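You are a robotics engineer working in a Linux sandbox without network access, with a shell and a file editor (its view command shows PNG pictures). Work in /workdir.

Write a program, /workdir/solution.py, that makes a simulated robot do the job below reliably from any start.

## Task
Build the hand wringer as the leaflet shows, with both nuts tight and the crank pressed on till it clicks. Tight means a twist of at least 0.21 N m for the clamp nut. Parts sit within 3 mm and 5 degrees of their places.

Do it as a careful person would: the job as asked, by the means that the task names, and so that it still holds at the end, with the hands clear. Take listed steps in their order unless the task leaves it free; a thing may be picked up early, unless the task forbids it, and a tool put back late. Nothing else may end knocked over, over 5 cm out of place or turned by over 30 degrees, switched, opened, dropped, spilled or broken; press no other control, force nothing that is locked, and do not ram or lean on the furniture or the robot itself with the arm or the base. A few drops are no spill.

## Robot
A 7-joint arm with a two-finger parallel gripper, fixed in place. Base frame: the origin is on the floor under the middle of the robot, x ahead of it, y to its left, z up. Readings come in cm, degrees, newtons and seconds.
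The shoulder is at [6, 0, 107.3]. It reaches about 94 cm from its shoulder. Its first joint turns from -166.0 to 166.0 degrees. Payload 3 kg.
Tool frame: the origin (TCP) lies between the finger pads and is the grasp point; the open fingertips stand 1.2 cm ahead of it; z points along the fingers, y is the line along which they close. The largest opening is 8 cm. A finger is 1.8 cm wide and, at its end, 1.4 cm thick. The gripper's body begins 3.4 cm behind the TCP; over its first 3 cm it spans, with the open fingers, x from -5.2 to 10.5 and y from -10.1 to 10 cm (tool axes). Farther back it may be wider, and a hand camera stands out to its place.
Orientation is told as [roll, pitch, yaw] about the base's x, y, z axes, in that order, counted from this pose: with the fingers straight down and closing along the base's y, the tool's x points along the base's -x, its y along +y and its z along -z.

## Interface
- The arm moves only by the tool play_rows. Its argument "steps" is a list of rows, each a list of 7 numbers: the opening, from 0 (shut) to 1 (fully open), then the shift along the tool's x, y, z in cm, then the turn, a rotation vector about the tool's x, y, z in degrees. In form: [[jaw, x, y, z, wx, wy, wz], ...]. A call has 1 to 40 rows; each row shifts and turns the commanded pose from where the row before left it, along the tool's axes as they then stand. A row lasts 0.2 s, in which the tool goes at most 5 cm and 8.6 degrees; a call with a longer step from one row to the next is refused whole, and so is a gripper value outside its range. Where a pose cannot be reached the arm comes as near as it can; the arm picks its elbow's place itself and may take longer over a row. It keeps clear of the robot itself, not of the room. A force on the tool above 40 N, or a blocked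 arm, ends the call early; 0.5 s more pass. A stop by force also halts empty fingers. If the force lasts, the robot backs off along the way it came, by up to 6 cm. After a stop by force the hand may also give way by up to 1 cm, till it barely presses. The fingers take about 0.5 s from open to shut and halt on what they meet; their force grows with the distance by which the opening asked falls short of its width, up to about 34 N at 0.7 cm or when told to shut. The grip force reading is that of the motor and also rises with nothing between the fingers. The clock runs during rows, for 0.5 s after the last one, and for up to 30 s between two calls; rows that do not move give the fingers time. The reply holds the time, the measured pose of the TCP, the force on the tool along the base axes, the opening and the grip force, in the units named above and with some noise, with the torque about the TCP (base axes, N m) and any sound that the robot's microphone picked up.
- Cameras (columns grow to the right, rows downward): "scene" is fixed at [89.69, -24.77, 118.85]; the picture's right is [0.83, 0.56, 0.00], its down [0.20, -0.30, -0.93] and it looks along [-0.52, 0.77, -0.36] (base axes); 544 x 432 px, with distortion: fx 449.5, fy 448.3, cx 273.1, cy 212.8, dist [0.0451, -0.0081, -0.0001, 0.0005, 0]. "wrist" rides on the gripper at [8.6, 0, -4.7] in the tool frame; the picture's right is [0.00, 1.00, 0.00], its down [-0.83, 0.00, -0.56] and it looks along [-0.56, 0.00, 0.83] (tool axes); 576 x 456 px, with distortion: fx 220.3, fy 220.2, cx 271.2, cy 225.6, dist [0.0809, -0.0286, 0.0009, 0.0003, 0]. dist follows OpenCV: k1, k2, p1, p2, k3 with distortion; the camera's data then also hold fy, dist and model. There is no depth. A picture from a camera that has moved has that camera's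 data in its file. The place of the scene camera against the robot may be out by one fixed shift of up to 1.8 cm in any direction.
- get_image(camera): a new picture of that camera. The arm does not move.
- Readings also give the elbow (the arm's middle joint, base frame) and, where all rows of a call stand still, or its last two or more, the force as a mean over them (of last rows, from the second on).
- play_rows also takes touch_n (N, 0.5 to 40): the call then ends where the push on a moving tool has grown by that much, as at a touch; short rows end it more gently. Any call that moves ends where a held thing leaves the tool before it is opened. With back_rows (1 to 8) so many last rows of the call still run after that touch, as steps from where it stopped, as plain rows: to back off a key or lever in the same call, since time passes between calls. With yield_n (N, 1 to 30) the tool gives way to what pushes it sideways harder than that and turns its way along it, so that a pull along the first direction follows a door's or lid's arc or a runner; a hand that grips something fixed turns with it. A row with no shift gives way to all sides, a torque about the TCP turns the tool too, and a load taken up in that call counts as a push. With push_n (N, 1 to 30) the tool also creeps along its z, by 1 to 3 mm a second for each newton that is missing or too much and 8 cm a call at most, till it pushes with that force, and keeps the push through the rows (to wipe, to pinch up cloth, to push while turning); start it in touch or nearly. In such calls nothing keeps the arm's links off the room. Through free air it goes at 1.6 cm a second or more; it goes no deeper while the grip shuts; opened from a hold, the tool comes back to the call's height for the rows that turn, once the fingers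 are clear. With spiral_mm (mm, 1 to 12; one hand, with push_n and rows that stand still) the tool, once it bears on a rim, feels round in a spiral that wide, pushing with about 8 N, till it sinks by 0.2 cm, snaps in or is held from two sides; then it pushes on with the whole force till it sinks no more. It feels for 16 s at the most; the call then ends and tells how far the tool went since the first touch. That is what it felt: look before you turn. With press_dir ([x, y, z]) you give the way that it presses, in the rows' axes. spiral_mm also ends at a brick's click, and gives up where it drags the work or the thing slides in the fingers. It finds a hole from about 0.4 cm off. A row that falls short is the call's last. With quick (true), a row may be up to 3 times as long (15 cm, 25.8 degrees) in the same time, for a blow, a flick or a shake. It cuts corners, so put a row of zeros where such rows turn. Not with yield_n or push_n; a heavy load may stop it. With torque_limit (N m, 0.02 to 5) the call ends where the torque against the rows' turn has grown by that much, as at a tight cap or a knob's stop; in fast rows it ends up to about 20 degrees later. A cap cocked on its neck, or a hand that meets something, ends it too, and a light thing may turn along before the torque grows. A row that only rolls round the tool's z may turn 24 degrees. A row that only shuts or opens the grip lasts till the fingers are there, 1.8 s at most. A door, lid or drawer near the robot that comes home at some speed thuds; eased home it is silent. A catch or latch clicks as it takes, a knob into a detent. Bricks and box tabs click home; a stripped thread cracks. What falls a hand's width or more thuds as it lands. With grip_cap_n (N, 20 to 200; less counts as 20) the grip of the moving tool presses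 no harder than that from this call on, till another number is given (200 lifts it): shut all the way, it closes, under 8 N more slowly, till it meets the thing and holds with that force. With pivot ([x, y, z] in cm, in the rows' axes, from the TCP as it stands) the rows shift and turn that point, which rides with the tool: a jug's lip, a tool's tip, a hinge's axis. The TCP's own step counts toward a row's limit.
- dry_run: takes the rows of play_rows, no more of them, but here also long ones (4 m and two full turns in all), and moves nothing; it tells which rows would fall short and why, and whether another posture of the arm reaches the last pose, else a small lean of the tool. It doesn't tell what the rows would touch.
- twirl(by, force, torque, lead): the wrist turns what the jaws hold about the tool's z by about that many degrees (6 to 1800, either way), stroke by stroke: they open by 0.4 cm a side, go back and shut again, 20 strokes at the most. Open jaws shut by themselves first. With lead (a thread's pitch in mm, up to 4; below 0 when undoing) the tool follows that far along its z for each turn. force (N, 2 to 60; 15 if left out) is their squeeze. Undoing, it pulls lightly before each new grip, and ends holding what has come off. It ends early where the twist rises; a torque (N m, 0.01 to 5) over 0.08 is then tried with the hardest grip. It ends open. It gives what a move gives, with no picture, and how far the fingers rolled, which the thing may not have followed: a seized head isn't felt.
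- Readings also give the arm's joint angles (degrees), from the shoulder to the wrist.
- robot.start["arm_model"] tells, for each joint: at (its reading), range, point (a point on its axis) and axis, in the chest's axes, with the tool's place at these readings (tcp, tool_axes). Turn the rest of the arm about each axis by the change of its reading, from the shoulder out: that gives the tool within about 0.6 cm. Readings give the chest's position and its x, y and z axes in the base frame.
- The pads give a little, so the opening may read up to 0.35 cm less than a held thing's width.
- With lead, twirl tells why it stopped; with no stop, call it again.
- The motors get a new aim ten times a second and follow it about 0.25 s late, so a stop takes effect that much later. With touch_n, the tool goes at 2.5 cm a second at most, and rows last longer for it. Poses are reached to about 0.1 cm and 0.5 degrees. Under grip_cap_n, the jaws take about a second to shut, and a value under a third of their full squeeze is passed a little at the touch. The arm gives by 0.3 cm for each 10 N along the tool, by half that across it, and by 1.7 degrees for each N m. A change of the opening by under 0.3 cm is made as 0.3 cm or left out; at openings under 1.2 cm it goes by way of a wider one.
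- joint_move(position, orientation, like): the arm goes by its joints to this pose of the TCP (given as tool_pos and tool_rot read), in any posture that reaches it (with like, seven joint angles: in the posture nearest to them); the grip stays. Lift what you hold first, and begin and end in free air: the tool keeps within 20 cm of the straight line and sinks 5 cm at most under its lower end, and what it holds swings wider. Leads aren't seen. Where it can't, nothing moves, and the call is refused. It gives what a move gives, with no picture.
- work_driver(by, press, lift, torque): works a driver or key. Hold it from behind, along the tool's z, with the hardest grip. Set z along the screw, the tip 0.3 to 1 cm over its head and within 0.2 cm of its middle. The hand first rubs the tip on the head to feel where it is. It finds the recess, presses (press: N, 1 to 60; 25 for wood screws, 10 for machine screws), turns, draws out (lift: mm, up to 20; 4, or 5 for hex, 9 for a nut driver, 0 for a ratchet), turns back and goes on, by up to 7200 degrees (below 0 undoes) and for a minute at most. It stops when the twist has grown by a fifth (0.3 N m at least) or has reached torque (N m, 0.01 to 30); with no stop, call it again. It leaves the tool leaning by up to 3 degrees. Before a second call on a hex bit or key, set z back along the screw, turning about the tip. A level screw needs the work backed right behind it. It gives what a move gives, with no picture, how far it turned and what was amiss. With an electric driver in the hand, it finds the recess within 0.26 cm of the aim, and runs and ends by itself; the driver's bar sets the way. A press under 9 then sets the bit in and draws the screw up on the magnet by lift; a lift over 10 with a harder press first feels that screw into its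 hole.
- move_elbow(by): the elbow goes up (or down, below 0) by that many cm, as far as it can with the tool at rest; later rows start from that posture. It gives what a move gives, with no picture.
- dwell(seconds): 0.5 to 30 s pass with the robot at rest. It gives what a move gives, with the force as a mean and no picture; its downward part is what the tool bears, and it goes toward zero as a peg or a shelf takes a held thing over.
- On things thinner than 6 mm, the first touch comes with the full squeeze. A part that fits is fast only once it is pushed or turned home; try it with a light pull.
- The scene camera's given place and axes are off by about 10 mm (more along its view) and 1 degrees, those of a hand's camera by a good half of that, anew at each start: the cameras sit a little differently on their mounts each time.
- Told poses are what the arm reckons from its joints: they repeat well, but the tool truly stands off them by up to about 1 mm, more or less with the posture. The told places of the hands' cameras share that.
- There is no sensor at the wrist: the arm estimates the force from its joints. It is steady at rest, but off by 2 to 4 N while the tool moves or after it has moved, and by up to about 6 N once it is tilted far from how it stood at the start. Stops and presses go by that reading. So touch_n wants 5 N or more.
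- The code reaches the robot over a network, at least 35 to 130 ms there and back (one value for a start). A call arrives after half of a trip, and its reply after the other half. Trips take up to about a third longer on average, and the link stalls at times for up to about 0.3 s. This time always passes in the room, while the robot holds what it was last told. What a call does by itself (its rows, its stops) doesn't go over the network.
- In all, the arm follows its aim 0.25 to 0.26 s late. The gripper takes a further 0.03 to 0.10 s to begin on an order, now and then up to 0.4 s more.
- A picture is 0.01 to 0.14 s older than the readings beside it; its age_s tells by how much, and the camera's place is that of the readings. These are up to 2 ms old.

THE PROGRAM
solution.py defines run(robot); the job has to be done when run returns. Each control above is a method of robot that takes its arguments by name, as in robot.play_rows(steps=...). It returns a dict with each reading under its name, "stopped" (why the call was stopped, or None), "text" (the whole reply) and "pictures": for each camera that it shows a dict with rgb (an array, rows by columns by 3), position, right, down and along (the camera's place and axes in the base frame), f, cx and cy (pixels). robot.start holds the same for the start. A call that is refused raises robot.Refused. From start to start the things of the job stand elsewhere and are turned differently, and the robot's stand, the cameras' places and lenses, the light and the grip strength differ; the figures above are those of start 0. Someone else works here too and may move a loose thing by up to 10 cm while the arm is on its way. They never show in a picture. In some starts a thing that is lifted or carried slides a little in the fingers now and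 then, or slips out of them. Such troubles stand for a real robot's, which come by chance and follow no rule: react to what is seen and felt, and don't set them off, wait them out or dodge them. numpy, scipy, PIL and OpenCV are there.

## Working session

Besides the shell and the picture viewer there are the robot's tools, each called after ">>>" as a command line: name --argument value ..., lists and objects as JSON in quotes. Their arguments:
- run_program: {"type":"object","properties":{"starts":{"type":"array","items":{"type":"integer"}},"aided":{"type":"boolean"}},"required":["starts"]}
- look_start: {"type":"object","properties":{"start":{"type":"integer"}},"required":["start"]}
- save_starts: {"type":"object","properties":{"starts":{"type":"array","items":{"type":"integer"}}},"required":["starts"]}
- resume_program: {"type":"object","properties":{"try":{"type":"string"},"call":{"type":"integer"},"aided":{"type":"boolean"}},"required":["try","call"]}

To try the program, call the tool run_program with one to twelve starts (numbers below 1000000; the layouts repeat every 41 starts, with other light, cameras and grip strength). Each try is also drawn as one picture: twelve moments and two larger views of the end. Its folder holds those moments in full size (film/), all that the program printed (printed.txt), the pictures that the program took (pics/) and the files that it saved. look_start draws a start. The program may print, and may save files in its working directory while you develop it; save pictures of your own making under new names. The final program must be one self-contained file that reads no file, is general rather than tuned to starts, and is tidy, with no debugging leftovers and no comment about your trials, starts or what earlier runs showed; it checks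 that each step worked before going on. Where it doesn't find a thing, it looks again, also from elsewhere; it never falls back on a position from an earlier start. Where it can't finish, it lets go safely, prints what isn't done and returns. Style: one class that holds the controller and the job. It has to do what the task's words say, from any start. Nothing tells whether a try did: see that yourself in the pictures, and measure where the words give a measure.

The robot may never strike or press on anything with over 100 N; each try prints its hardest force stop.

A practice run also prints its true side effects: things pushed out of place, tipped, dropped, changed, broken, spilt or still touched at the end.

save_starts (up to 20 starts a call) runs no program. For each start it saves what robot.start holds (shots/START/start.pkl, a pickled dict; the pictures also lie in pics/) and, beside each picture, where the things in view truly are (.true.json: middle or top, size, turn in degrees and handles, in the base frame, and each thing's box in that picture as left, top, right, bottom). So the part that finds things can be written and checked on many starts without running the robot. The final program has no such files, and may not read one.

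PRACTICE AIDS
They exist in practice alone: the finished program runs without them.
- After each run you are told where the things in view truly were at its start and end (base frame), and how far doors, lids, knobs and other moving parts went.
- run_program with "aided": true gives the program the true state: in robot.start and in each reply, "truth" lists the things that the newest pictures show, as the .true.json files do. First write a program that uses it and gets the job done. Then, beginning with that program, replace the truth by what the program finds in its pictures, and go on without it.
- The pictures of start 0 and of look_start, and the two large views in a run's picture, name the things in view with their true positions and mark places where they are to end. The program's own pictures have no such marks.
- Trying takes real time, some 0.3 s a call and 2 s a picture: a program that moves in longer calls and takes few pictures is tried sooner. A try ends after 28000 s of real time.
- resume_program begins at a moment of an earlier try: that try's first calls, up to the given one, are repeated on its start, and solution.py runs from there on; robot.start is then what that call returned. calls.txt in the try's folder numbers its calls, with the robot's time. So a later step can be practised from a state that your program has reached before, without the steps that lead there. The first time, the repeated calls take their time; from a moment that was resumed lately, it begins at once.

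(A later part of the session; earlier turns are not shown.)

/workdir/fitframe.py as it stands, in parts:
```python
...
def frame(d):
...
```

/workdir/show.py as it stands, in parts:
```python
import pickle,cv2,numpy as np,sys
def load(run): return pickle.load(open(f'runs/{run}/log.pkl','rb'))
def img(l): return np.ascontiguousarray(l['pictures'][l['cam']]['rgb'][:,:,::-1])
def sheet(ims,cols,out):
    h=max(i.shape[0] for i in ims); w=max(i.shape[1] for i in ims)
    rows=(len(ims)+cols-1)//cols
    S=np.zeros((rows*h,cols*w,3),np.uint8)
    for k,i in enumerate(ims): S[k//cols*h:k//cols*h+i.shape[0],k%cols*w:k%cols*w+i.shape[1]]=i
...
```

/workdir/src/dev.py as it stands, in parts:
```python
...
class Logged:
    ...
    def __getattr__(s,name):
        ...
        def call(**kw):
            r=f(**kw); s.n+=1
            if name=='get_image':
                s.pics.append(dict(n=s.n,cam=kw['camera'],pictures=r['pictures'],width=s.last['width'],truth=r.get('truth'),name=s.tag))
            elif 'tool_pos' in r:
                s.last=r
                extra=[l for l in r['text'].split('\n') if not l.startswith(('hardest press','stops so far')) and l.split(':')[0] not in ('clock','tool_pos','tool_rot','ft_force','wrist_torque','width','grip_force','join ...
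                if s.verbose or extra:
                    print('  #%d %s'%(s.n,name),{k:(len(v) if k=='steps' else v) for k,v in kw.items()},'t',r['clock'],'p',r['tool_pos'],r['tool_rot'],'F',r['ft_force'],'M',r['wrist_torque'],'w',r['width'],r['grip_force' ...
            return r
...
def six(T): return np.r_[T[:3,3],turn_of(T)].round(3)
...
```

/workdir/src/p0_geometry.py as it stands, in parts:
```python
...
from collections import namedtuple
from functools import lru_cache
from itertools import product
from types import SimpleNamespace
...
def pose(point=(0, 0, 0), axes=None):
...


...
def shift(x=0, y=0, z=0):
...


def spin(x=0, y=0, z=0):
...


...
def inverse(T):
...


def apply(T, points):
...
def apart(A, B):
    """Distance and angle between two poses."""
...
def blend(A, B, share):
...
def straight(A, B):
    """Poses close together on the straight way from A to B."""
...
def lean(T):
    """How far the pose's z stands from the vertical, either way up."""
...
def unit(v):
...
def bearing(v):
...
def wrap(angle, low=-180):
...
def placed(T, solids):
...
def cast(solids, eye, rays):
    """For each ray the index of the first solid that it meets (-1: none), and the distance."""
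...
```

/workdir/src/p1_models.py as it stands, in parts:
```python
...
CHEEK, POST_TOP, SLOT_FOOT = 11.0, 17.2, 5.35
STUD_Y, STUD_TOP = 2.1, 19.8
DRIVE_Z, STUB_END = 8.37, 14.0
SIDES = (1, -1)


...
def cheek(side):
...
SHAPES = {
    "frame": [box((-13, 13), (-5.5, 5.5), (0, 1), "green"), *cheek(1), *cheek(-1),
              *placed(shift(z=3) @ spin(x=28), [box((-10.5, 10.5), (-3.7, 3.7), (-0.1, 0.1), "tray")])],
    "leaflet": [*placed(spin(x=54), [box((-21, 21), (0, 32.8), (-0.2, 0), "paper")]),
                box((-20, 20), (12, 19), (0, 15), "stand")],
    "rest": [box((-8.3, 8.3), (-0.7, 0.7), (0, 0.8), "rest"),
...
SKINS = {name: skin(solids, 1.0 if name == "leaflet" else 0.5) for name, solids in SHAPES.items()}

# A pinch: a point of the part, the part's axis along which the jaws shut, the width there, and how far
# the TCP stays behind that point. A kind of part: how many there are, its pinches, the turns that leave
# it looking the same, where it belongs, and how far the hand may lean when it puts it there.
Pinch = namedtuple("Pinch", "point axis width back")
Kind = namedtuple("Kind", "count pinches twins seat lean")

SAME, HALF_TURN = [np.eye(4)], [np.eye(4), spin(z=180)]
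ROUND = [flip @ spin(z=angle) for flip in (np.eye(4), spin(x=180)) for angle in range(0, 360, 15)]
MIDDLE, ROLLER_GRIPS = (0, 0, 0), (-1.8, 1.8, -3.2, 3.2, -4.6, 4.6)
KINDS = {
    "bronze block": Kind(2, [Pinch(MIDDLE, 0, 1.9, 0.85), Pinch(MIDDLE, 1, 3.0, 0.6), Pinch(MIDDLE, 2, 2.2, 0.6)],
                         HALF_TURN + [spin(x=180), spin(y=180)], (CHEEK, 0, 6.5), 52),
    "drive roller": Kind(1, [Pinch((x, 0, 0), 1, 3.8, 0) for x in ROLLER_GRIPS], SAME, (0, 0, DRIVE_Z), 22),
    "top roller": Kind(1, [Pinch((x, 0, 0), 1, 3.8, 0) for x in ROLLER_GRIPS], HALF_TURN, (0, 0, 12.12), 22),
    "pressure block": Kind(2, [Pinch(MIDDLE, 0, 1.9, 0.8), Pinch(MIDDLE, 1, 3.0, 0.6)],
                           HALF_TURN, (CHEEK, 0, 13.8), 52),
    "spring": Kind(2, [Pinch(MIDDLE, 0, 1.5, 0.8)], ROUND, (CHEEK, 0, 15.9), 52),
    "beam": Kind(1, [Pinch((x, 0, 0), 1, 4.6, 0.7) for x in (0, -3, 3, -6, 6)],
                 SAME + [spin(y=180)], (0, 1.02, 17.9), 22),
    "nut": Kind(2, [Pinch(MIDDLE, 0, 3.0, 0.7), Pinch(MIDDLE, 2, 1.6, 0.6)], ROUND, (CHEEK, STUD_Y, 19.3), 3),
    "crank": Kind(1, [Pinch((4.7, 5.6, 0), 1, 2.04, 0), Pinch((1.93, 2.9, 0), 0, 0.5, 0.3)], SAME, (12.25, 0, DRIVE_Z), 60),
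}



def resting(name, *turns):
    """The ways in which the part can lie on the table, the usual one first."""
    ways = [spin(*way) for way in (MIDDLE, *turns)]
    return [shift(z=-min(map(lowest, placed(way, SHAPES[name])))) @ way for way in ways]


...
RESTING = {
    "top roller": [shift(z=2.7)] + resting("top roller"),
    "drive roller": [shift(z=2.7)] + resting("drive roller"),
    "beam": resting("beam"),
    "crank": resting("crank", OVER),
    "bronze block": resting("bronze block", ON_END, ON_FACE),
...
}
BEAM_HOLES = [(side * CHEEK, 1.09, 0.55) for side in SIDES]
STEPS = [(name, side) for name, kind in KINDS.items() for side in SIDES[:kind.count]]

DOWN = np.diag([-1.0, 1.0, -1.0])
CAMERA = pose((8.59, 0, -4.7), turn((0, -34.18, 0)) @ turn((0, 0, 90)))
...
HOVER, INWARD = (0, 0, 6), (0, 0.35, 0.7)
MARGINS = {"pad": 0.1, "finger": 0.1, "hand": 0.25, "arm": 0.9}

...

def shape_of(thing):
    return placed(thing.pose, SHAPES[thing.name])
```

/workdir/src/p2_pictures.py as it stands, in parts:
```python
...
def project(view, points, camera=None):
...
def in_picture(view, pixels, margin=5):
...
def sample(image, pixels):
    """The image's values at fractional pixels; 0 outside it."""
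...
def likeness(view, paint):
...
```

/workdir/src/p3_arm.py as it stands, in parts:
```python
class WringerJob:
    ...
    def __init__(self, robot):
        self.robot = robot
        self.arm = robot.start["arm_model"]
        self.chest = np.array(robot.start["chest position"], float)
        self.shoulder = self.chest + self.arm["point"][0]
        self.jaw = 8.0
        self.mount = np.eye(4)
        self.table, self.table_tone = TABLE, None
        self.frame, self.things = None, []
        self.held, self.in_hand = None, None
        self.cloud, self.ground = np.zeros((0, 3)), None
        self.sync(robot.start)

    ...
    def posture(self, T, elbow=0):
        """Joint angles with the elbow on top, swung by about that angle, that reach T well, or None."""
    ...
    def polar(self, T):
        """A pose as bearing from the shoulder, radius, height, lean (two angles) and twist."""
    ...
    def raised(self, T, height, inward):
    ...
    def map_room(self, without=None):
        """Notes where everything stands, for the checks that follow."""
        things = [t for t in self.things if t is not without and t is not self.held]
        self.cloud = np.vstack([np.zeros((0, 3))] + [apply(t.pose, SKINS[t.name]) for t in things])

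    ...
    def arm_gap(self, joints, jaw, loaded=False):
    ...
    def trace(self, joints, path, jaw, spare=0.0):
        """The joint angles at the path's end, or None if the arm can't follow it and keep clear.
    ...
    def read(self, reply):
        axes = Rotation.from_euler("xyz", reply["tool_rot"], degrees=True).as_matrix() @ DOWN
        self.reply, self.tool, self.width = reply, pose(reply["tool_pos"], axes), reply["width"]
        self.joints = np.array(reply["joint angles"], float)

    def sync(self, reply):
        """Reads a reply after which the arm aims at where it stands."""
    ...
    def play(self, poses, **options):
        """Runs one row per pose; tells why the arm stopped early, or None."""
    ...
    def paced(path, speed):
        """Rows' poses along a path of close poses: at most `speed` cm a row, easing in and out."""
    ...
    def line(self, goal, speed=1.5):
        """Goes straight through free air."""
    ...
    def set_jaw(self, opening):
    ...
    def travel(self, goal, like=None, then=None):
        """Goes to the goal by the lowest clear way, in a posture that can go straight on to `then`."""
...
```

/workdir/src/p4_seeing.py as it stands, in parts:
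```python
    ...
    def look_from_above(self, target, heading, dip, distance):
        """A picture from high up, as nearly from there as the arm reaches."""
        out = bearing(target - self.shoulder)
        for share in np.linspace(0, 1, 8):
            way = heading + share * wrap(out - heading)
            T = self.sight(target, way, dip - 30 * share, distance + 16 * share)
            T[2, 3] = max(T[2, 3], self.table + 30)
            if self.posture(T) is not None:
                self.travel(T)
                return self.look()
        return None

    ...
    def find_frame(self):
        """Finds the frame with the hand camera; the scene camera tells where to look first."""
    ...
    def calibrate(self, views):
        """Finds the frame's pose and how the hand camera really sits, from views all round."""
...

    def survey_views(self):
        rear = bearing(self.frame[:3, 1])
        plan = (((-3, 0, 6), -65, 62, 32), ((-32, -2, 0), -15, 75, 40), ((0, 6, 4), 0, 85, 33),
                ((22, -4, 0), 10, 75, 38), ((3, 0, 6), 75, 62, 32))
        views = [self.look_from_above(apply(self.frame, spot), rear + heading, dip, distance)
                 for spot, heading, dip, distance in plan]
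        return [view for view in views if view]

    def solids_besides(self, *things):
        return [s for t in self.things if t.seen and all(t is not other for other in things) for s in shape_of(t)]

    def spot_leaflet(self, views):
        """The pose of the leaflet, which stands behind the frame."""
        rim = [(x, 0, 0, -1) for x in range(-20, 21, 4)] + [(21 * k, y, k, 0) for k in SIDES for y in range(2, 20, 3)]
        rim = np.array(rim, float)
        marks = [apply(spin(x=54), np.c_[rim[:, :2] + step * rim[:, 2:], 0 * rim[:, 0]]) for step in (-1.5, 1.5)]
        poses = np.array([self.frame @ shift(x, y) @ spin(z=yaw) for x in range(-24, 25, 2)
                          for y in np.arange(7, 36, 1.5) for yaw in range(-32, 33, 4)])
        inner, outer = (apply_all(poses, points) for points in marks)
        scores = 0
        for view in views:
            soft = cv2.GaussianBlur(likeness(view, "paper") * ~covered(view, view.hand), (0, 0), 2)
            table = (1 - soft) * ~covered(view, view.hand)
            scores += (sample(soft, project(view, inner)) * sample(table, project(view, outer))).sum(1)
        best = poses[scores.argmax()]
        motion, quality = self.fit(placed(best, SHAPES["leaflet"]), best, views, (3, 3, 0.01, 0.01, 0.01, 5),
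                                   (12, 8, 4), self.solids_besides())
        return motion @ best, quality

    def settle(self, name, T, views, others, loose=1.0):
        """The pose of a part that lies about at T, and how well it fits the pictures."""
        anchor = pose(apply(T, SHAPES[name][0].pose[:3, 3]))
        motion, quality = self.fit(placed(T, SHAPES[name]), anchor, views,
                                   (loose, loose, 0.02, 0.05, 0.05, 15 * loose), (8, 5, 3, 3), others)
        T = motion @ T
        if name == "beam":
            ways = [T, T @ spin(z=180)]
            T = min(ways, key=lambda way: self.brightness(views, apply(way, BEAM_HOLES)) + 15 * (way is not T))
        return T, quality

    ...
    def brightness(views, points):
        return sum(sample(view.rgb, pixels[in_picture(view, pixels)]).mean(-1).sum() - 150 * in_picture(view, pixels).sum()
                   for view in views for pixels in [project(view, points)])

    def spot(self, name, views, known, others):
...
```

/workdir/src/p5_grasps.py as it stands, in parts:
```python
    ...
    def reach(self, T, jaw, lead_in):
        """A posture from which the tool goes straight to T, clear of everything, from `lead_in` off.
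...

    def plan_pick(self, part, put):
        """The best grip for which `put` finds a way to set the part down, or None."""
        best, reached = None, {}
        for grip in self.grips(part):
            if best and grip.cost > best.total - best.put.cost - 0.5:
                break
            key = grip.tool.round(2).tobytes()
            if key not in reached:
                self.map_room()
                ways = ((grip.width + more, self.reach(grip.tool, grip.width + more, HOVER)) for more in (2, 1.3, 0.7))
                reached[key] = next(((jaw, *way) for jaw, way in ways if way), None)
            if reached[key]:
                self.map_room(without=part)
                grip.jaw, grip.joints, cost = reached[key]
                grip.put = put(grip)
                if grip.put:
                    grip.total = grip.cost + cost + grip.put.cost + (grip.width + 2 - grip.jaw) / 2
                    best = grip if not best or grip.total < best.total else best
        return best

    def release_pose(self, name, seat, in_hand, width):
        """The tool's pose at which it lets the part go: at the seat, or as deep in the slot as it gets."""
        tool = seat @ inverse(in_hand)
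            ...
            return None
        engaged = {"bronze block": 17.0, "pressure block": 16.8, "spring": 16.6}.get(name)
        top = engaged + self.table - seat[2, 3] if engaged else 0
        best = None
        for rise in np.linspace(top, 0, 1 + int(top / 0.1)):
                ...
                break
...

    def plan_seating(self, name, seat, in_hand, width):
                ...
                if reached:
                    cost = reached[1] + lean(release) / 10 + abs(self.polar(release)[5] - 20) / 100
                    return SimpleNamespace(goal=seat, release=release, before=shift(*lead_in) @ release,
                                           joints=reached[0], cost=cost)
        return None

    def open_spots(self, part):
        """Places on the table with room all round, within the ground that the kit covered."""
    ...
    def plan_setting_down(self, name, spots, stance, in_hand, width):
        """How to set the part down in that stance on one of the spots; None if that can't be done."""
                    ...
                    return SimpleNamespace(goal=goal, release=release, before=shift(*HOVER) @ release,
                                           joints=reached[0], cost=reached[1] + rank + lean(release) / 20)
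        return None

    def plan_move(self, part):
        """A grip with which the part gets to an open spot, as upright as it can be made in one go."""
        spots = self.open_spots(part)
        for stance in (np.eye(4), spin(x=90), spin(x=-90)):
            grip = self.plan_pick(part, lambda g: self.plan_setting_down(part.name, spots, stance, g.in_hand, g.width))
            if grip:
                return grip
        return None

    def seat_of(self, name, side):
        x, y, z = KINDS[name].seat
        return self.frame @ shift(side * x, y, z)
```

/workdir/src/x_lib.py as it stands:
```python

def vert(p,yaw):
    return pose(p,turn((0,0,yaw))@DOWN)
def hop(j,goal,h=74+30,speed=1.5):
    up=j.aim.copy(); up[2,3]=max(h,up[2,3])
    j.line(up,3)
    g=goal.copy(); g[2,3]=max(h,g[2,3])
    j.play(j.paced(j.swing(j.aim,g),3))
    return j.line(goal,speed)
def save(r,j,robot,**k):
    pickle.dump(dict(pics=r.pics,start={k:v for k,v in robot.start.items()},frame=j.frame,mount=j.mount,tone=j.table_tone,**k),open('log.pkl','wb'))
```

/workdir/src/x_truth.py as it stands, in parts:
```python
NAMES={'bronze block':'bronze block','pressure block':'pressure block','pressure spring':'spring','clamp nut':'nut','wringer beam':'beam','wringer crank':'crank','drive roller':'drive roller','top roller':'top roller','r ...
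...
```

```bash
cd /workdir; df -h . | tail -1; python3 - <<'EOF'
m=open('src/p1_models.py').read()
a=m.index('# A pinch:'); b=m.index('def resting')
m=m[:a]+'''# A pinch: a point of the part, the part's axis along which the jaws shut, the width there, and how far
# the TCP stays behind that point.
Pinch = namedtuple("Pinch", "point axis width back")
# A kind of part: how many there are, its pinches, the turns that leave it looking the same, where it
# belongs, how far the hand may lean when it puts it there, how far short of its seat it can first catch
# on a rim and how far short it counts as entered, and the share of its outline that shows it for sure.
Kind = namedtuple("Kind", "count pinches twins seat lean mouth entered sure")

SAME, HALF_TURN = [np.eye(4)], [np.eye(4), spin(z=180)]
ROUND = [flip @ spin(z=angle) for flip in (np.eye(4), spin(x=180)) for angle in range(0, 360, 15)]
MIDDLE = (0, 0, 0)
ROLLER_PINCHES = [Pinch((x, 0, 0), 1, 3.8, 0) for x in (-1.8, 1.8, -3.2, 3.2, -4.6, 4.6)]
BLOCK_PINCHES = [Pinch(MIDDLE, 0, 1.9, 0.8), Pinch(MIDDLE, 1, 3.0, 0.6)]
KINDS = {
    "bronze block": Kind(2, BLOCK_PINCHES + [Pinch(MIDDLE, 2, 2.2, 0.6)], HALF_TURN + [spin(x=180), spin(y=180)],
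                         (CHEEK, 0, 6.5), 52, 11.8, 10.8, 0.3),
    "drive roller": Kind(1, ROLLER_PINCHES, SAME, (0, 0, DRIVE_Z), 22, 9.3, 0.3, 0.42),
    "top roller": Kind(1, ROLLER_PINCHES, HALF_TURN, (0, 0, 12.12), 22, 5.6, 0.3, 0.6),
    "pressure block": Kind(2, BLOCK_PINCHES, HALF_TURN, (CHEEK, 0, 13.8), 52, 4.3, 3.3, 0.45),
    "spring": Kind(2, [Pinch(MIDDLE, 0, 1.5, 0.8)], ROUND, (CHEEK, 0, 15.9), 52, 1.0, 0.75, 0.38),
    "beam": Kind(1, [Pinch((x, 0, 0), 1, 4.6, 0.7) for x in (0, -3, 3, -5, 5)], SAME + [spin(y=180)],
                 (0, 1.02, 17.9), 22, 2.5, 0.3, 0.62),
    "nut": Kind(2, [Pinch(MIDDLE, 0, 3.0, 0.7), Pinch(MIDDLE, 2, 1.6, 0.6)], ROUND,
                (CHEEK, STUD_Y, 19.3), 3, 1.3, 0.9, 0.48),
    "crank": Kind(1, [Pinch((4.7, 5.6, 0), 1, 2.04, 0), Pinch((1.93, 2.9, 0), 0, 0.5, 0.3)], SAME,
                  (12.25, 0, DRIVE_Z), 60, 1.75, 1.2, 0.62),
}


'''+m[b:]
m=m.replace('''MARGINS = {''','''SEARCH = [(0, 0)] + [(r * np.cos(a), r * np.sin(a)) for r, n in ((0.13, 6), (0.27, 10), (0.42, 14))
                     for a in np.arange(n) * 2 * np.pi / n]
MARGINS = {''')
m=m.replace('''def shape_of(thing):''','''def thing(name, T, seen=True):
    return SimpleNamespace(name=name, pose=T, loose=name in KINDS, seen=seen)


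def shape_of(thing):''').replace('''def shape_of(thing):
    return placed(thing.pose, SHAPES[thing.name])''','''def shape_of(item):
    return placed(item.pose, SHAPES[item.name])''')
open('src/p1_models.py','w').write(m)

r=open('src/p3_arm.py').read()
r=r.replace("things = [t for t in self.things if t is not without and t is not self.held]","things = [t for t in self.things if t.seen and t is not without and t is not self.held]")
r=r.replace("        self.held, self.in_hand = None, None\n","        self.held, self.in_hand, self.way_back = None, None, None\n        self.awkward, self.clicked = [], False\n")
r=r.replace('''        self.joints = np.array(reply["joint angles"], float)
''','''        self.joints = np.array(reply["joint angles"], float)
        self.clicked |= any(word in str(reply.get("heard")) for word in ("snap", "click"))
''')
open('src/p3_arm.py','w').write(r)

g=open('src/p5_grasps.py').read()
g=g.replace('''        engaged = {"bronze block": 17.0, "pressure block": 16.8, "spring": 16.6}.get(name)
        top = engaged + self.table - seat[2, 3] if engaged else 0
''','''        top = 0 if name == "crank" else KINDS[name].entered - 0.3
''')
g=g.replace('''                    cost = reached[1] + lean(release) / 10 + abs(self.polar(release)[5] - 20) / 100
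''','''                    cost = reached[1] + lean(release) / 10 + abs(self.polar(release)[5] - 20) / 100
                    cost += 3 * (name == "beam" and in_hand[0, 3] > -4)
''')
g=g.replace('''return SimpleNamespace(goal=seat, release=release, before=shift(*lead_in) @ release,
                                           joints=reached[0], cost=cost)''','''return SimpleNamespace(goal=seat, release=release, before=shift(*lead_in) @ release,
                                           joints=reached[0], cost=cost, in_hand=in_hand)''')
g=g.replace('''joints=reached[0], cost=reached[1] + rank + lean(release) / 20)''','''joints=reached[0], cost=reached[1] + rank + lean(release) / 20,
                                           in_hand=in_hand)''')
g=g.replace('''            if grip:
                return grip
        return None

    def seat_of''','''            if grip:
                grip.replan = partial(self.plan_setting_down, part.name, spots, stance)
                return grip
        return None

    def plan_fitting(self, part, side):
        """A grip with which the part gets to its seat in one go, or None."""
        plan = partial(self.plan_seating, part.name, self.seat_of(part.name, side))
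        return self.plan_pick(part, plan)

    def seat_of''')
# one signature for both planners: plan(in_hand, width)
g=g.replace("def plan_pick(self, part, put):","def plan_pick(self, part, plan):").replace("for which `put` finds","for which `plan` finds")
g=g.replace("                grip.put = put(grip)\n","                grip.plan, grip.put = plan, plan(grip.in_hand, grip.width)\n")
g=g.replace('''            grip = self.plan_pick(part, lambda g: self.plan_setting_down(part.name, spots, stance, g.in_hand, g.width))
            if grip:
                grip.replan = partial(self.plan_setting_down, part.name, spots, stance)
''','''            grip = self.plan_pick(part, partial(self.plan_setting_down, part.name, spots, stance))
            if grip:
''')
g=g.replace('''        plan = partial(self.plan_seating, part.name, self.seat_of(part.name, side))
        return self.plan_pick(part, plan)
''','''        return self.plan_pick(part, partial(self.plan_seating, part.name, self.seat_of(part.name, side)))
''')
open('src/p5_grasps.py','w').write(g)
p=open('src/p0_geometry.py').read().replace("from functools import lru_cache","from copy import copy\nfrom functools import lru_cache, partial")
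open('src/p0_geometry.py','w').write(p)

s=open('src/p4_seeing.py').read()
a=s.index('    def survey_views'); b=s.index('    def solids_besides')
s=s[:a]+'''    def views_round(self, plan):
        """Pictures from places that are given in the frame's axes, as far as the arm gets to them."""
        for spot, heading, dip, distance in plan:
            view = self.look_from_above(apply(self.frame, spot), bearing(self.frame[:3, 1]) + heading, dip, distance)
            if view:
                yield view

'''+s[b:]
s=s.replace('''            if self.posture(T) is not None:
                self.travel(T)
                return self.look()
''','''            joints = self.posture(T)
            self.map_room()
            if joints is not None and self.arm_gap(joints, self.width) > 2:
                self.travel(T)
                return self.look()
''')
s=s.replace('''        return [s for t in self.things if t.seen and all(t is not other for other in things) for s in shape_of(t)]''','''        return [s for t in self.things if t.seen and t is not part for s in shape_of(t)]''').replace("def solids_besides(self, *things):","def solids_besides(self, part=None):")
s=s.replace('''        return sum(sample(view.rgb, pixels[in_picture(view, pixels)]).mean(-1).sum() - 150 * in_picture(view, pixels).sum()
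                   for view in views for pixels in [project(view, points)])
''','''        """How much brighter than the table the points look, summed over the pictures that show them."""
        shown = [(view, pixel) for view in views for pixel in project(view, points) if in_picture(view, pixel)]
        return sum(min(0, sample(likeness(view, "bright"), pixel)) for view, pixel in shown)
''').replace("+ 15 * (way is not T))","+ 0.7 * (way is not T))")
s+='''
    def find_parts(self, views, names=RESTING, anywhere=False):
        """Finds in the pictures those parts whose places are not known."""
        for name in names:
            missing = [t for t in self.things if t.name == name and not t.seen]
            if missing:
                others = self.solids_besides()
                known = [s for s in others if not anywhere or s.paint not in ("green", "rest", "tray")]
                for part, (T, quality) in zip(missing, self.spot(name, views, known, others)):
                    if quality > KINDS[name].sure:
                        part.pose, part.seen = T, True

    def search(self):
        """Looks for lost parts: over their last places, then all round."""
        lost = [apply(inverse(self.frame), (*t.pose[:2, 3], self.table)) for t in self.things if not t.seen]
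        plan = [(spot, heading, 72, 30) for spot in lost[:2] for heading in (-35, 45)] + SURVEY + WIDER_SURVEY
        views = []
        for view in self.views_round(plan if lost else []):
            views.append(view)
            if len(views) > 1:
                self.find_parts(views[-4:], anywhere=len(views) > 3)
            if all(t.seen for t in self.things):
                break

    def take_stock(self):
        """Finds the frame, the leaflet and every part."""
        views = [self.find_frame(), *self.views_round(SURVEY)]
        if self.calibrate(views) < 0.6:
            raise RuntimeError("the frame could not be measured")
        self.things = [thing("frame", self.frame)]
        self.things.append(thing("leaflet", self.spot_leaflet(views)))
        self.things += [thing(name, self.frame, seen=False) for name, _ in STEPS]
        self.find_parts(views, ("top roller", "drive roller"))
        a, b = (t for t in self.things if t.name.endswith("roller"))
        if a.seen and b.seen and apart(a.pose, b.pose)[0] < 7:
            self.things.append(thing("rest", pose((*(a.pose + b.pose)[:2, 3] / 2, self.table), a.pose[:3, :3])))
        self.find_parts(views)
        self.search()
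        self.map_room()
        self.ground = cv2.convexHull(self.cloud[self.cloud[:, 2] < self.table + 2.5, :2].astype(np.float32))

    def notice_changes(self, view):
        """Counts as lost each loose part that the picture no longer shows in its place."""
        eye = view.pose[:3, 3]
        for part in self.things:
            if part.loose and part.seen and part is not self.held:
                main = shape_of(part)[0]
                points = apply(main.pose, np.array(list(product((-0.5, 0, 0.5), repeat=3))) * main.half)
                pixels = project(view, points)
                first = cast([main, *self.solids_besides(part), *view.hand], eye, unit(points - eye))[0]
                shown = in_picture(view, pixels, 25) & (first == 0) & (np.linalg.norm(points - eye, axis=1) < 35)
                if shown.mean() > 0.6 and sample(likeness(view, main.paint), pixels[shown]).mean() < 0.2:
                    part.seen = False
'''
s=s.replace('''        motion, quality = self.fit(placed(best, SHAPES["leaflet"]), best, views, (3, 3, 0.01, 0.01, 0.01, 5),
                                   (12, 8, 4), self.solids_besides())
        return motion @ best, quality
''','''        return self.fit(placed(best, SHAPES["leaflet"]), best, views, (3, 3, 0.01, 0.01, 0.01, 5),
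                        (12, 8, 4), self.solids_besides())[0] @ best
''')
open('src/p4_seeing.py','w').write(s)
m=open('src/p1_models.py').read()
m=m.replace('''DOWN = np.diag''','''# Views for the hand camera: the point looked at, the heading from the frame's y, the dip and the distance.
SURVEY = [((-3, 0, 6), -65, 62, 32), ((-32, -2, 0), -15, 75, 40), ((0, 6, 4), 0, 85, 33),
          ((22, -4, 0), 10, 75, 38), ((3, 0, 6), 75, 62, 32)]
WIDER_SURVEY = [((x, y, 0), heading, 75, 36) for x, y, heading in (
    (0, -18, 20), (28, -14, 60), (36, 8, 40), (18, 10, 70), (-18, 10, -60), (-38, 8, -30), (-30, -16, -50))]

DOWN = np.diag''')
open('src/p1_models.py','w').write(m)
EOF
cat > src/p6_job.py <<'EOF'

    # ------------------------------------------------------------ handling a part

    def lower(self, goal):
        """Goes down to the goal, minding for anything in the way."""
        for force in (6, 8):
            if not self.feel(goal, 0.5, force) or apart(self.tool, goal)[0] < 0.35:
                return
        raise RuntimeError("something is in the way")

    def back_off(self):
        if self.way_back is not None:
            self.line(self.way_back)
            self.way_back = None

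    def let_go(self, opening):
        self.held.pose, self.held = self.tool @ self.in_hand, None
        self.set_jaw(opening)
        self.back_off()

    def take(self, part, grip):
        """Looks at the part from close by, grips it and lifts it."""
        self.jaw, views = grip.jaw, []
        if np.abs(SKINS[part.name]).max() > 9:
            across = min((bearing(k * part.pose[:3, 1]) for k in SIDES),
                         key=lambda way: abs(wrap(way - bearing(part.pose[:3, 3] - self.shoulder) - 20)))
            views = [view for view in [self.look_from_above(part.pose[:3, 3], across, 75, 24)] if view]
        self.travel(shift(*HOVER) @ grip.tool, grip.joints, grip.tool)
        view, others = self.look(), self.solids_besides(part)
        self.notice_changes(view)
        T, quality = self.settle(part.name, part.pose, [view], others, 0.3)
        part.seen &= quality > 0.7 * KINDS[part.name].sure
        if not all(t.seen for t in self.things if t is part or t in grip.known):
            raise RuntimeError("a part is not where it lay")
        if views:
            T = self.settle(part.name, T, views + [view], others, 0.3)[0]
        tool, part.pose = T @ inverse(part.pose) @ grip.tool, T
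        distance, angle = apart(tool, grip.tool)
        if distance > 0.45 or angle > 6:
            raise RuntimeError("the part lies otherwise than planned for")
        self.way_back = shift(*HOVER) @ tool
        self.line(shift(z=4) @ tool, 1.0)
        self.lower(tool)
        self.set_jaw(0)
        if abs(self.width + 0.08 - grip.width) > 0.3:
            self.set_jaw(grip.jaw)
            raise RuntimeError("the grip missed")
        self.held, self.in_hand = part, grip.in_hand
        self.back_off()
        self.check_hold()

    def check_hold(self):
        """Sees how the part sits between the fingers now; gives the picture."""
        if self.width < 0.25:
            raise RuntimeError("the part slipped out")
        view = self.look()
        T = view.tool @ self.in_hand
        motion, quality = self.fit(placed(T, SHAPES[self.held.name]), view.tool, [view], (0.3, 0.06, 0.3, 1, 4, 0.5),
                                   (14, 9, 5, 3), self.solids_besides(self.held))
        if quality > 0.35:
            self.in_hand = inverse(view.tool) @ motion @ T
        return view

    def carry(self, plan, width):
        """Brings the held part to where `plan` wants it, planning anew if it slides; gives plan and picture."""
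        for _ in range(3):
            self.map_room()
            put = plan(self.in_hand, width)
            if not put:
                break
            self.travel(put.before, put.joints, put.release)
            view = self.check_hold()
            regrip = put.in_hand @ inverse(self.in_hand)
            distance, angle = apart(regrip, np.eye(4))
            if distance < 0.35 and angle < 4:
                put.before, put.release = put.before @ regrip, put.release @ regrip
                return put, view
        raise RuntimeError("the part sits badly in the fingers")

    def set_down(self, plan, width):
        """Puts the held part on the table."""
        put, _ = self.carry(plan, width)
        self.way_back = put.before
        self.line(shift(z=1.5) @ put.release, 1.0)
        self.feel(shift(z=0.03) @ put.release, 0.2, 6)
        part = self.held
        self.let_go(width + 1)
        part.pose = put.goal

    def insert(self, put, way):
        """Slides the held part toward its seat, trying offsets all round where it meets a rim."""
        kind = KINDS[self.held.name]
        across = np.array([np.cross(self.frame[:3, 1], way), self.frame[:3, 1]])
        deeper = 0.25 if kind.entered < 0.5 else 0

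        def short():
            return (put.goal - self.tool @ self.in_hand)[:3, 3] @ way

        self.line(put.before, 0.5)
        for offset in SEARCH:
            goal = shift(*(offset @ across + deeper * way)) @ put.release
            self.line(shift(*(way * ((self.aim - goal)[:3, 3] @ way))) @ goal, 0.3)
            for force in (5, 9, 14):
                if not self.feel(goal, 0.15, force) or short() < kind.entered:
                    return
                if short() > kind.mouth - 0.3:
                    break
            self.line(shift(*(-0.4 * way)) @ self.aim, 0.3)
        raise RuntimeError("the part does not go in")

    def seat(self, plan, width, side):
        """Brings the held part to its place and makes it fast there."""
        part = self.held
        put, view = self.carry(plan, width)
        posts = placed(self.frame, cheek(side))
        if part.name in ("bronze block", "pressure block", "spring", "nut"):
            others = [s for s in self.solids_besides(part) if all(apart(s.pose, p.pose)[0] > 0.01 for p in posts)]
            motion, quality = self.fit(posts, self.frame @ shift(side * CHEEK, 0, POST_TOP), [view],
                                       (0.1, 0.1, 0.04, 0.01, 0.01, 0.01), (6, 4, 3),
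                                       others + placed(view.tool @ self.in_hand, SHAPES[part.name]))
            if quality > 0.4:
                put.goal, put.before, put.release = (motion @ T for T in (put.goal, put.before, put.release))
        self.way_back, self.clicked = put.before, False
        way = unit((put.release - put.before)[:3, 3])
        self.insert(put, way)
        if part.name == "nut":
            self.tighten(put.goal)
        elif part.name == "crank":
            self.way_back = shift(*HOVER) @ put.release
            self.press_home(put.release, way)
        self.let_go(width + 0.8)
        part.pose, part.loose = put.goal, False
        self.confirm(part, side)

    def tighten(self, seat):
        """Spins the nut down till the twist stops it twice in a row."""
        stops = 0
        for by, torque in [(360, TIGHT), (1080, TIGHT), (1080, TIGHT), (360, TIGHT), (360, TIGHT), *[(120, 0.26)] * 3]:
            self.sync(self.robot.twirl(by=120 if stops else by, force=15, torque=torque, lead=PITCH))
            self.jaw = self.width
            stops = stops + 1 if "rose to the torque" in self.reply["text"] else 0
            upright = spin(z=bearing(self.tool[:3, 1]) - 90) @ pose(axes=DOWN)
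            self.way_back = shift(*seat[:3, 3] + (0, 0, 5)) @ upright
            if stops == 2:
                return
            self.line(shift(*seat[:3, 3] + (0, 0, 0.85)) @ upright, 0.3)
        self.held.seen, self.held = False, None
        raise RuntimeError("the nut does not get tight")

    def press_home(self, release, way):
        """Pushes the crank on, harder each time, till it clicks."""
        for force in (8, 14, 20, 26, 32):
            if self.clicked:
                break
            self.feel(shift(*(2 * way)) @ release, 0.1, force)
        self.line(blend(self.tool, release, 0.5), 0.2)
        if not self.clicked:
            raise RuntimeError("the crank does not click")

    def confirm(self, part, side):
        """Checks, from one side after another if need be, that the part sits in its place."""
        spot = apply(inverse(self.frame), part.pose[:3, 3])
        plan = [(spot, heading, 62, 24) for heading in (55 * side, -55 * side, 0)]
        views = []
        for view in chain([self.look()], self.views_round(plan)):
            views.append(view)
            motion, quality = self.fit(shape_of(part), part.pose, views, (0.2, 0.2, 0.3, 1, 1, 1), (8, 5, 3),
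                                       self.solids_besides(part))
            if quality > 0.35 and apart(motion @ part.pose, part.pose)[0] < 0.3:
                return
        part.loose, part.seen = True, False
        raise RuntimeError("the part is not in its place")

    def recover(self):
        """Gets the hand free and empty after something went wrong."""
        if self.held and self.width < 0.25:
            self.held.pose, self.held.seen, self.held = self.tool, False, None
        self.back_off()
        if self.held:
            part, width = self.held, self.width + 0.08
            self.check_hold()
            twin = max(KINDS[part.name].twins, key=lambda way: (self.tool @ self.in_hand @ way)[2, 2])
            self.in_hand = self.in_hand @ twin
            spots = self.open_spots(part)
            self.set_down(lambda *hold: next(filter(None, (self.plan_setting_down(part.name, spots, way, *hold)
                                                           for way in STANCES)), None), width)

    # ------------------------------------------------------------ the job

    def persist(self, what, action, tries=10):
        """Repeats the action till it tells that it is through, clearing up after each failure."""
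        failed = False
        for _ in range(tries):
            try:
                if failed:
                    self.recover()
                failed = False
                self.search()
                if action():
                    return
            except (RuntimeError, self.robot.Refused) as trouble:
                print(f"{what}: {trouble}")
                failed = True
        raise RuntimeError(f"gave up on the {what}")

    def move_aside(self, part):
        """Carries the part to an open spot; tells whether there was a way to."""
        grip = self.plan_move(part)
        if grip:
            self.take(part, grip)
            self.set_down(grip.plan, grip.width)
            self.awkward = [t for t in self.awkward if t is not part]
        return bool(grip)

    def look_ahead(self):
        """Notes the parts that the growing wringer would put out of the hand's reach."""
        real, self.things = self.things, [copy(t) for t in self.things]
        for name, side in STEPS:
            part, original = next((t, r) for t, r in zip(self.things, real) if t.name == name and t.loose)
            if part.seen and not (self.plan_fitting(part, side) or self.plan_move(part)):
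                self.awkward.append(original)
            part.pose, part.loose, part.seen = self.seat_of(name, side), False, True
        self.things = real

    def try_step(self, name, side):
        """Fits one part, or else moves something that has to be moved first; tells whether it is fitted."""
        if any(self.move_aside(part) for part in self.awkward if part.loose and part.seen):
            return False
        loose = [t for t in self.things if t.loose and t.seen]
        parts = [t for t in loose if t.name == name]
        for part in parts:
            grip = self.plan_fitting(part, side)
            if grip:
                self.take(part, grip)
                self.seat(grip.plan, grip.width, side)
                return True
        near = [t for t in loose if t.name != name and any(apart(t.pose, p.pose)[0] < 16 for p in parts)]
        if not any(self.move_aside(part) for part in parts + near):
            raise RuntimeError("no way to take it" if parts else "not found")
        return False

    def hang_crank(self):
        """Nudges the crank's handle round till it hangs down, as in the leaflet."""
        crank = next(t for t in self.things if t.name == "crank")
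        side = np.sign(crank.pose[:3, 1] @ self.frame[:3, 1])
        angles = np.radians(np.arange(0, 91, 5))
        tips = [(5.6, DRIVE_Z + 5)] + [(5.6 * np.cos(a) + 2.44 * np.sin(a), DRIVE_Z - 5.6 * np.sin(a) + 2.4 * np.cos(a))
                                       for a in angles] + [(3.6, 3), (4.5, 9)]
        self.jaw = 0
        for tilt in (25, 32, 18):
            path = [self.frame @ shift(17.6, side * y, z) @ spin(y=tilt) @ spin(z=180) @ pose(axes=DOWN) for y, z in tips]
            self.map_room(without=crank)
            reached = self.reach(path[0], 0, (0, 0, 1))
            if reached and self.trace(reached[0], path, 0) is not None:
                self.travel(path[0], reached[0])
                self.way_back = path[0]
                stopped = self.play(self.paced(path, 0.4), touch_n=12)
                if stopped:
                    raise RuntimeError(stopped)
                self.way_back = None
                crank.pose = self.seat_of("crank", 1) @ spin(x=-90)
                break
        return True

    def stand_back(self):
        self.back_off()
        self.map_room()
        for inward in INWARD:
            goal = self.raised(self.aim, self.table + 36, inward)
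            if self.trace(self.joints, straight(self.aim, goal), self.width) is not None:
                return self.line(goal, 2.5)
        return None

    def build(self):
        todo = list(STEPS)
        try:
            self.take_stock()
            self.look_ahead()
            while todo:
                self.persist(todo[0][0], partial(self.try_step, *todo[0]))
                todo.pop(0)
            self.persist("crank's last turn", self.hang_crank, 2)
            print("The wringer is built.")
        except (RuntimeError, self.robot.Refused) as trouble:
            print(f"Stopped: {trouble}. Not fitted: {', '.join(name for name, _ in todo) or 'nothing'}.")
        for step in (self.recover, self.stand_back):
            with suppress(RuntimeError, self.robot.Refused):
                step()
EOF
python3 - <<'EOF'
import re
p=open('/workdir/src/p0_geometry.py').read().replace("from copy import copy","from contextlib import suppress\nfrom copy import copy").replace("from itertools import product","from itertools import chain, product")
open('/workdir/src/p0_geometry.py','w').write(p)
m=open('/workdir/src/p1_models.py').read()
m=m.replace("SIDES = (1, -1)\n","PITCH, TIGHT = 1.0, 0.33\nSIDES = (1, -1)\n").replace("BEAM_HOLES =","STANCES = [np.eye(4), spin(x=90), spin(x=-90), spin(y=90), spin(y=-90), spin(x=180)]\nBEAM_HOLES =")
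open('/workdir/src/p1_models.py','w').write(m)
g=open('/workdir/src/p5_grasps.py').read().replace("for stance in (np.eye(4), spin(x=90), spin(x=-90)):","for stance in STANCES[:3]:")
open('/workdir/src/p5_grasps.py','w').write(g)
j=open('/workdir/src/p6_job.py').read()
j=j.replace('''        self.notice_changes(view)
        T, quality = self.settle(part.name, part.pose, [view], others, 0.3)
        part.seen &= quality > 0.7 * KINDS[part.name].sure
        if not all(t.seen for t in self.things if t is part or t in grip.known):
            raise RuntimeError("a part is not where it lay")
''','''        gone = self.notice_changes(view)
        T, quality = self.settle(part.name, part.pose, [view], others, 0.3)
        part.seen &= quality > 0.7 * KINDS[part.name].sure
        if gone or not part.seen:
            raise RuntimeError("a part is not where it lay")
''')
open('/workdir/src/p6_job.py','w').write(j)
s=open('/workdir/src/p4_seeing.py').read()
s=s.replace('''no longer shows in its place."""
        eye = view.pose[:3, 3]
''','''no longer shows in its place; tells whether any is."""
        eye, gone = view.pose[:3, 3], False
''').replace('''                    part.seen = False
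''','''                    part.seen, gone = False, True
        return gone
''')
open('/workdir/src/p4_seeing.py','w').write(s)
EOF
cat > src/e_job.py <<'EOF'

import os, json, traceback, sys
class Dev(WringerJob):
    """logs estimates beside the truth; never feeds the truth to the job"""
    def say(s,*a): print('[%d %.0f]'%(s.robot.n,s.reply['clock']),*a)
    def true(s,name,p):
        ts=[t for t in (s.robot.pics[-1]['truth'] or []) if NAMES.get(t['name'])==name]
        return min(ts,key=lambda t:np.linalg.norm(np.array(t['centre'])-p),default=None)
    def err(s,name,T,axes=None):
        t=s.true(name,T[:3,3])
        if not t: return '-'
        c=T@shift(*{'pressure block':(0,0,.5),'drive roller':(.9,0,0),'crank':(3.22,2.8,0)}.get(name,(0,0,0)))
        A=s.frame if axes is None else axes
        return '%s tilt%s'%(((np.array(t['centre'])-c[:3,3])@A[:3,:3]).round(2),t['tilt'])
    def look(s,camera='wrist'):
        s.robot.tag=[f.name for f in traceback.extract_stack()[-5:-1]]
        v=super().look(camera)
        s.robot.pics[-1].update(things=[copy(t) for t in s.things],held=s.held and s.held.name,in_hand=s.in_hand)
        return v
    def fit(s,solids,anchor,views,sigma,reaches,others=()):
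        m,q=super().fit(solids,anchor,views,sigma,reaches,others)
        st=[f.name for f in traceback.extract_stack()[-4:-1]]
        if st[-1] in ('check_hold','seat','confirm') or st[-2:]==['take','settle']:
            s.say('  fit',st[-1],len(views),six(inverse(anchor)@m@anchor).round(2),'q%.2f'%q)
        return m,q
    def take(s,part,grip):
        s.say('take',part.name,apply(inverse(s.frame),part.pose[:3,3]).round(1),'lean %.0f w %.1f jaw %.1f q3 %.0f'%(lean(grip.tool),grip.width,grip.jaw,grip.joints[2]),grip.plan.func.__name__,'cpu %.0f'%time.process_time())
        super().take(part,grip)
    def check_hold(s):
        v=super().check_hold(); s.say('  hold w',s.width,'truth-est (tool)',s.err(s.held.name,v.tool@s.in_hand,v.tool)); return v
    def feel(s,goal,speed=0.3,force=6):
        t=super().feel(goal,speed,force)
        if t: s.say('  touch',force,'at',apply(inverse(s.frame),(s.tool@s.in_hand if s.held else s.tool)[:3,3]).round(2),'F',(np.array(s.reply['ft_force'])@s.frame[:3,:3]).round(1))
        return t
    def confirm(s,part,side):
        try: super().confirm(part,side)
        finally: s.say('  seated truth-seat',s.err(part.name,part.pose))
    def take_stock(s):
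        super().take_stock(); s.say('frame',six(s.frame),'mount',six(s.mount),'unseen',[t.name for t in s.things if not t.seen])
    def look_ahead(s):
        super().look_ahead(); s.say('awkward',[t.name for t in s.awkward],'cpu %.0f'%time.process_time())
    def persist(s,what,action,tries=10):
        s.states[s.robot.n+s.base]=pickle.dumps({k:getattr(s,k) for k in ('things','frame','mount','table','table_tone','ground','jaw','awkward')})
        s.say('STEP',what,'call',s.robot.n+s.base)
        super().persist(what,action,tries)
def run(robot):
    global STEPS
    r=Logged(robot); j=Dev(r); j.states={}; j.base=0
    if robot.start['clock']>1:
        name,call=open('/workdir/resume.txt').read().split(); j.base=int(call)
        j.__dict__.update(pickle.loads(pickle.load(open('/workdir/runs/%s/log.pkl'%name,'rb'))['states'][int(call)]))
        STEPS=STEPS[sum(t.name in KINDS and not t.loose for t in j.things):]
        j.take_stock=j.look_ahead=lambda:None
    out=sys.stdout; sys.stdout=f=open('log.txt','w',buffering=1)
    try: j.build()
    except Exception: traceback.print_exc(file=f)
    finally:
        sys.stdout=out; f.close()
        for p in r.pics:
            for q in p['pictures'].values(): q['png']=cv2.imencode('.png',q.pop('rgb'))[1]
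        save(r,j,robot,states=j.states)
        L=[l[:110] for l in open('log.txt').read().split('\n') if l and not l.startswith(('[','  #'))]
        print('\n'.join(L[-5:]))
EOF
python3 - <<'EOF'
s=open('/workdir/src/dev.py').read()
s=s.replace("pictures=r['pictures'],","pictures={k:dict(v) for k,v in r['pictures'].items()},").replace("if s.verbose or extra:","extra=[l for l in extra if 'as much as was asked' not in l]\n                if s.verbose or extra:")
open('/workdir/src/dev.py','w').write(s)
s=open('/workdir/show.py').read()
s=s.replace("def load(run): return pickle.load(open(f'runs/{run}/log.pkl','rb'))","""def load(run):
    L=pickle.load(open(f'runs/{run}/log.pkl','rb'))
    for p in L['pics']:
        for q in p['pictures'].values():
            if 'png' in q: q['rgb']=cv2.imdecode(q['png'],1)
    return L""")
open('/workdir/show.py','w').write(s)
EOF
./mk.sh x_lib.py x_truth.py e_job.py
```

```text
/dev/vda        252G  2.0G   80G   3% /
```

>>> run_program --starts '[3]' --aided true

```text
start 3: the program ran to its end; ended at 356 s after 146 calls; force stops 0; side effects: none; picture: runs/025_start3/film.png
truly, at the start (base frame, cm): drive roller middle [49.3, 7.0, 76.7], turned 175.0 degrees; top roller middle [43.0, 8.5, 76.7], turned 175.0 degrees; bronze block middle [36.4, 30.3, 75.1], turned -159.0 degrees; pressure block middle [50.3, 26.0, 75.4], turned 16.0 degrees; pressure spring middle [72.7, 17.7, 75.2], turned -72.0 degrees; bronze block middle [41.0, -8.3, 75.1], turned -14.0 degrees; pressure block middle [58.6, -12.8, 75.4], turned 154.0 degrees; pressure spring middle [57.9, -7.4, 75.2], turned 55.0 degrees; wringer beam middle [45.8, 43.9, 74.6], turned 80.0 degrees; clamp nut middle [72.0, 6.7, 74.8],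 turned 95.0 degrees; clamp nut middle [70.3, 1.0, 74.8], turned 142.0 degrees; wringer crank middle [67.5, 32.5, 75.0], turned -32.0 degrees; roller rest middle [46.0, 8.2, 74.7], turned -95.0 degrees; wringer leaflet middle [87.3, 8.8, 87.3], turned -84.0 degrees
truly, at the end (base frame, cm): drive roller middle [49.3, 7.0, 76.7], turned 175.0 degrees; top roller middle [43.0, 8.5, 76.7], turned 175.0 degrees; bronze block middle [60.0, 21.0, 80.5], turned -90.0 degrees; pressure block middle [38.1, 25.9, 75.4], turned 89.0 degrees; pressure spring middle [36.5, 35.9, 75.2], turned 92.0 degrees; bronze block middle [60.0, -1.0, 80.5], turned 90.0 degrees; pressure block middle [58.6, -12.8, 75.4], turned 154.0 degrees; pressure spring middle [57.9, -7.4, 75.2], turned 55.0 degrees; wringer beam middle [45.8, 43.9, 74.6], turned 80.0 degrees; clamp nut middle [72.0, 6.7, 74.8], turned 95.0 degrees; clamp nut middle [70.3, 1.0, 74.8], turned 142.0 degrees; wringer crank middle [67.5, 32.5, 75.0], turned -32.0 degrees
bronze block: no way to take it
bronze block: no way to take it
bronze block: no way to take it
bronze block: no way to take it
Stopped: gave up on the bronze block. Not fitted: bronze block, drive roller, top roller, pressure block, pres
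```

```bash
cd /workdir; cut -c1-170 runs/025_start3/log.txt | head -60
```

```text
[13 21] frame [ 60.055   9.983  74.038  -0.001   0.002 -89.995] mount [-0.076  0.41   0.57   0.812  0.24   0.132] unseen []
[13 21] awkward [] cpu 74
[13 21] STEP bronze block call 13
[13 21] take bronze block [ 18.3 -19.    1.1] lean 0 w 1.9 jaw 3.9 q3 0 plan_seating cpu 74
[15 56]   fit settle 1 [-0.04 -0.01 -0.   -0.    0.   -0.79] q0.76
[20 64]   fit check_hold 1 [-0.06 -0.    0.06  0.12 -1.45  0.  ] q0.62
[20 64]   hold w 1.82 truth-est (tool) [ 0.04  0.04 -0.03] tilt0
[22 69]   fit check_hold 1 [ 0.02  0.   -0.02  0.03 -0.77  0.01] q0.50
[22 69]   hold w 1.82 truth-est (tool) [0.04 0.01 0.  ] tilt2
[22 69]   fit seat 1 [ 0.02 -0.08  0.01  0.    0.    0.  ] q0.77
[25 78]   touch 5 at [11.03 -0.12 17.22] F [ 1.1  0.9 -1.2]
  #26 play_rows {'steps': 3} t 79.6 p [59.85, -1.02, 92.1] [0.1, 2.5, 180.0] F [-2.4, -1.2, -1.0] M [0.3, -0.18, -0.21] w 2.72 0.2 q [-4, 10, 2, 131, -1, 37, -180] heard:
[28 81]   fit confirm 1 [-0.01 -0.   -0.   -0.    0.    0.02] q0.25
[30 87]   fit confirm 2 [-0.04  0.01  0.11 -0.05  0.27 -0.04] q0.38
[30 87]   seated truth-seat [-0.04  0.03 -0.05] tilt0
[30 87] STEP bronze block call 30
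[30 87] take bronze block [-20.2 -23.5   1.1] lean 0 w 1.9 jaw 3.9 q3 0 plan_seating cpu 76
[32 94]   fit settle 1 [-0.05  0.05 -0.   -0.    0.   -0.81] q0.58
[37 101]   fit check_hold 1 [-0.04 -0.    0.04 -0.19 -0.9  -0.01] q0.50
[37 101]   hold w 1.82 truth-est (tool) [0.04 0.01 0.03] tilt0
[39 106]   fit check_hold 1 [-0.01  0.    0.05 -0.02 -1.06  0.01] q0.46
[39 106]   hold w 1.82 truth-est (tool) [ 0.09  0.01 -0.09] tilt1
[39 106]   fit seat 1 [ 0.01 -0.08  0.01  0.    0.    0.  ] q0.72
[42 114]   touch 5 at [-10.97  -0.16  17.93] F [-0.1  1.8 -2.4]
[46 121]   fit confirm 1 [ 0.03 -0.   -0.    0.    0.03 -0.03] q0.17
[48 129]   fit confirm 2 [ 0.07 -0.02  0.11 -0.   -0.25  0.13] q0.33
[50 133]   fit confirm 3 [ 0.06 -0.    0.04 -0.06 -0.18  0.21] q0.29
[52 136]   fit confirm 4 [ 0.06 -0.    0.04 -0.06 -0.18  0.21] q0.22
[52 136]   seated truth-seat [-0.03  0.02 -0.05] tilt0
bronze block: the part is not in its place
bronze block: not found
bronze block: not found
[116 267] take pressure block [-16.   -9.7   0.9] lean 0 w 1.9 jaw 3.9 q3 0 plan_setting_down cpu 109
[118 278]   fit settle 1 [-0.03  0.   -0.    0.   -0.    0.47] q0.81
[123 286]   fit check_hold 1 [-0.06  0.    0.1   0.03 -1.68 -0.01] q0.63
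[123 286]   hold w 1.82 truth-est (tool) [ 0.06 -0.   -0.09] tilt0
[125 289]   fit check_hold 1 [ 0.01 -0.   -0.   -0.19 -0.67 -0.02] q0.70
[125 289]   hold w 1.82 truth-est (tool) [ 0.06 -0.1  -0.13] tilt2
[129 297] take spring [-7.7 12.7  1.2] lean 14 w 1.5 jaw 3.5 q3 0 plan_setting_down cpu 116
[132 314]   fit settle 1 [ 0.07  0.05 -0.    0.   -0.    0.  ] q0.47
[137 321]   fit check_hold 1 [-0.08  0.01 -0.07 -0.1  -0.68 -0.  ] q0.25
[137 321]   hold w 1.46 truth-est (tool) [0.09 0.05 0.08] tilt0
[139 329]   fit check_hold 1 [-0.2   0.02  0.31  0.11 -4.65  0.01] q0.50
[139 329]   hold w 1.46 truth-est (tool) [ 0.35 -0.07 -0.31] tilt0
[141 330]   fit check_hold 1 [-0.12 -0.03  0.08  0.47 -1.94  0.04] q0.49
[141 330]   hold w 1.46 truth-est (tool) [ 0.52 -0.03 -0.3 ] tilt4
bronze block: no way to take it
bronze block: no way to take it
bronze block: no way to take it
bronze block: no way to take it
bronze block: no way to take it
Stopped: gave up on the bronze block. Not fitted: bronze block, drive roller, top roller, pressure block, pressure block, spring, spring, beam, nut, nut, crank.
```

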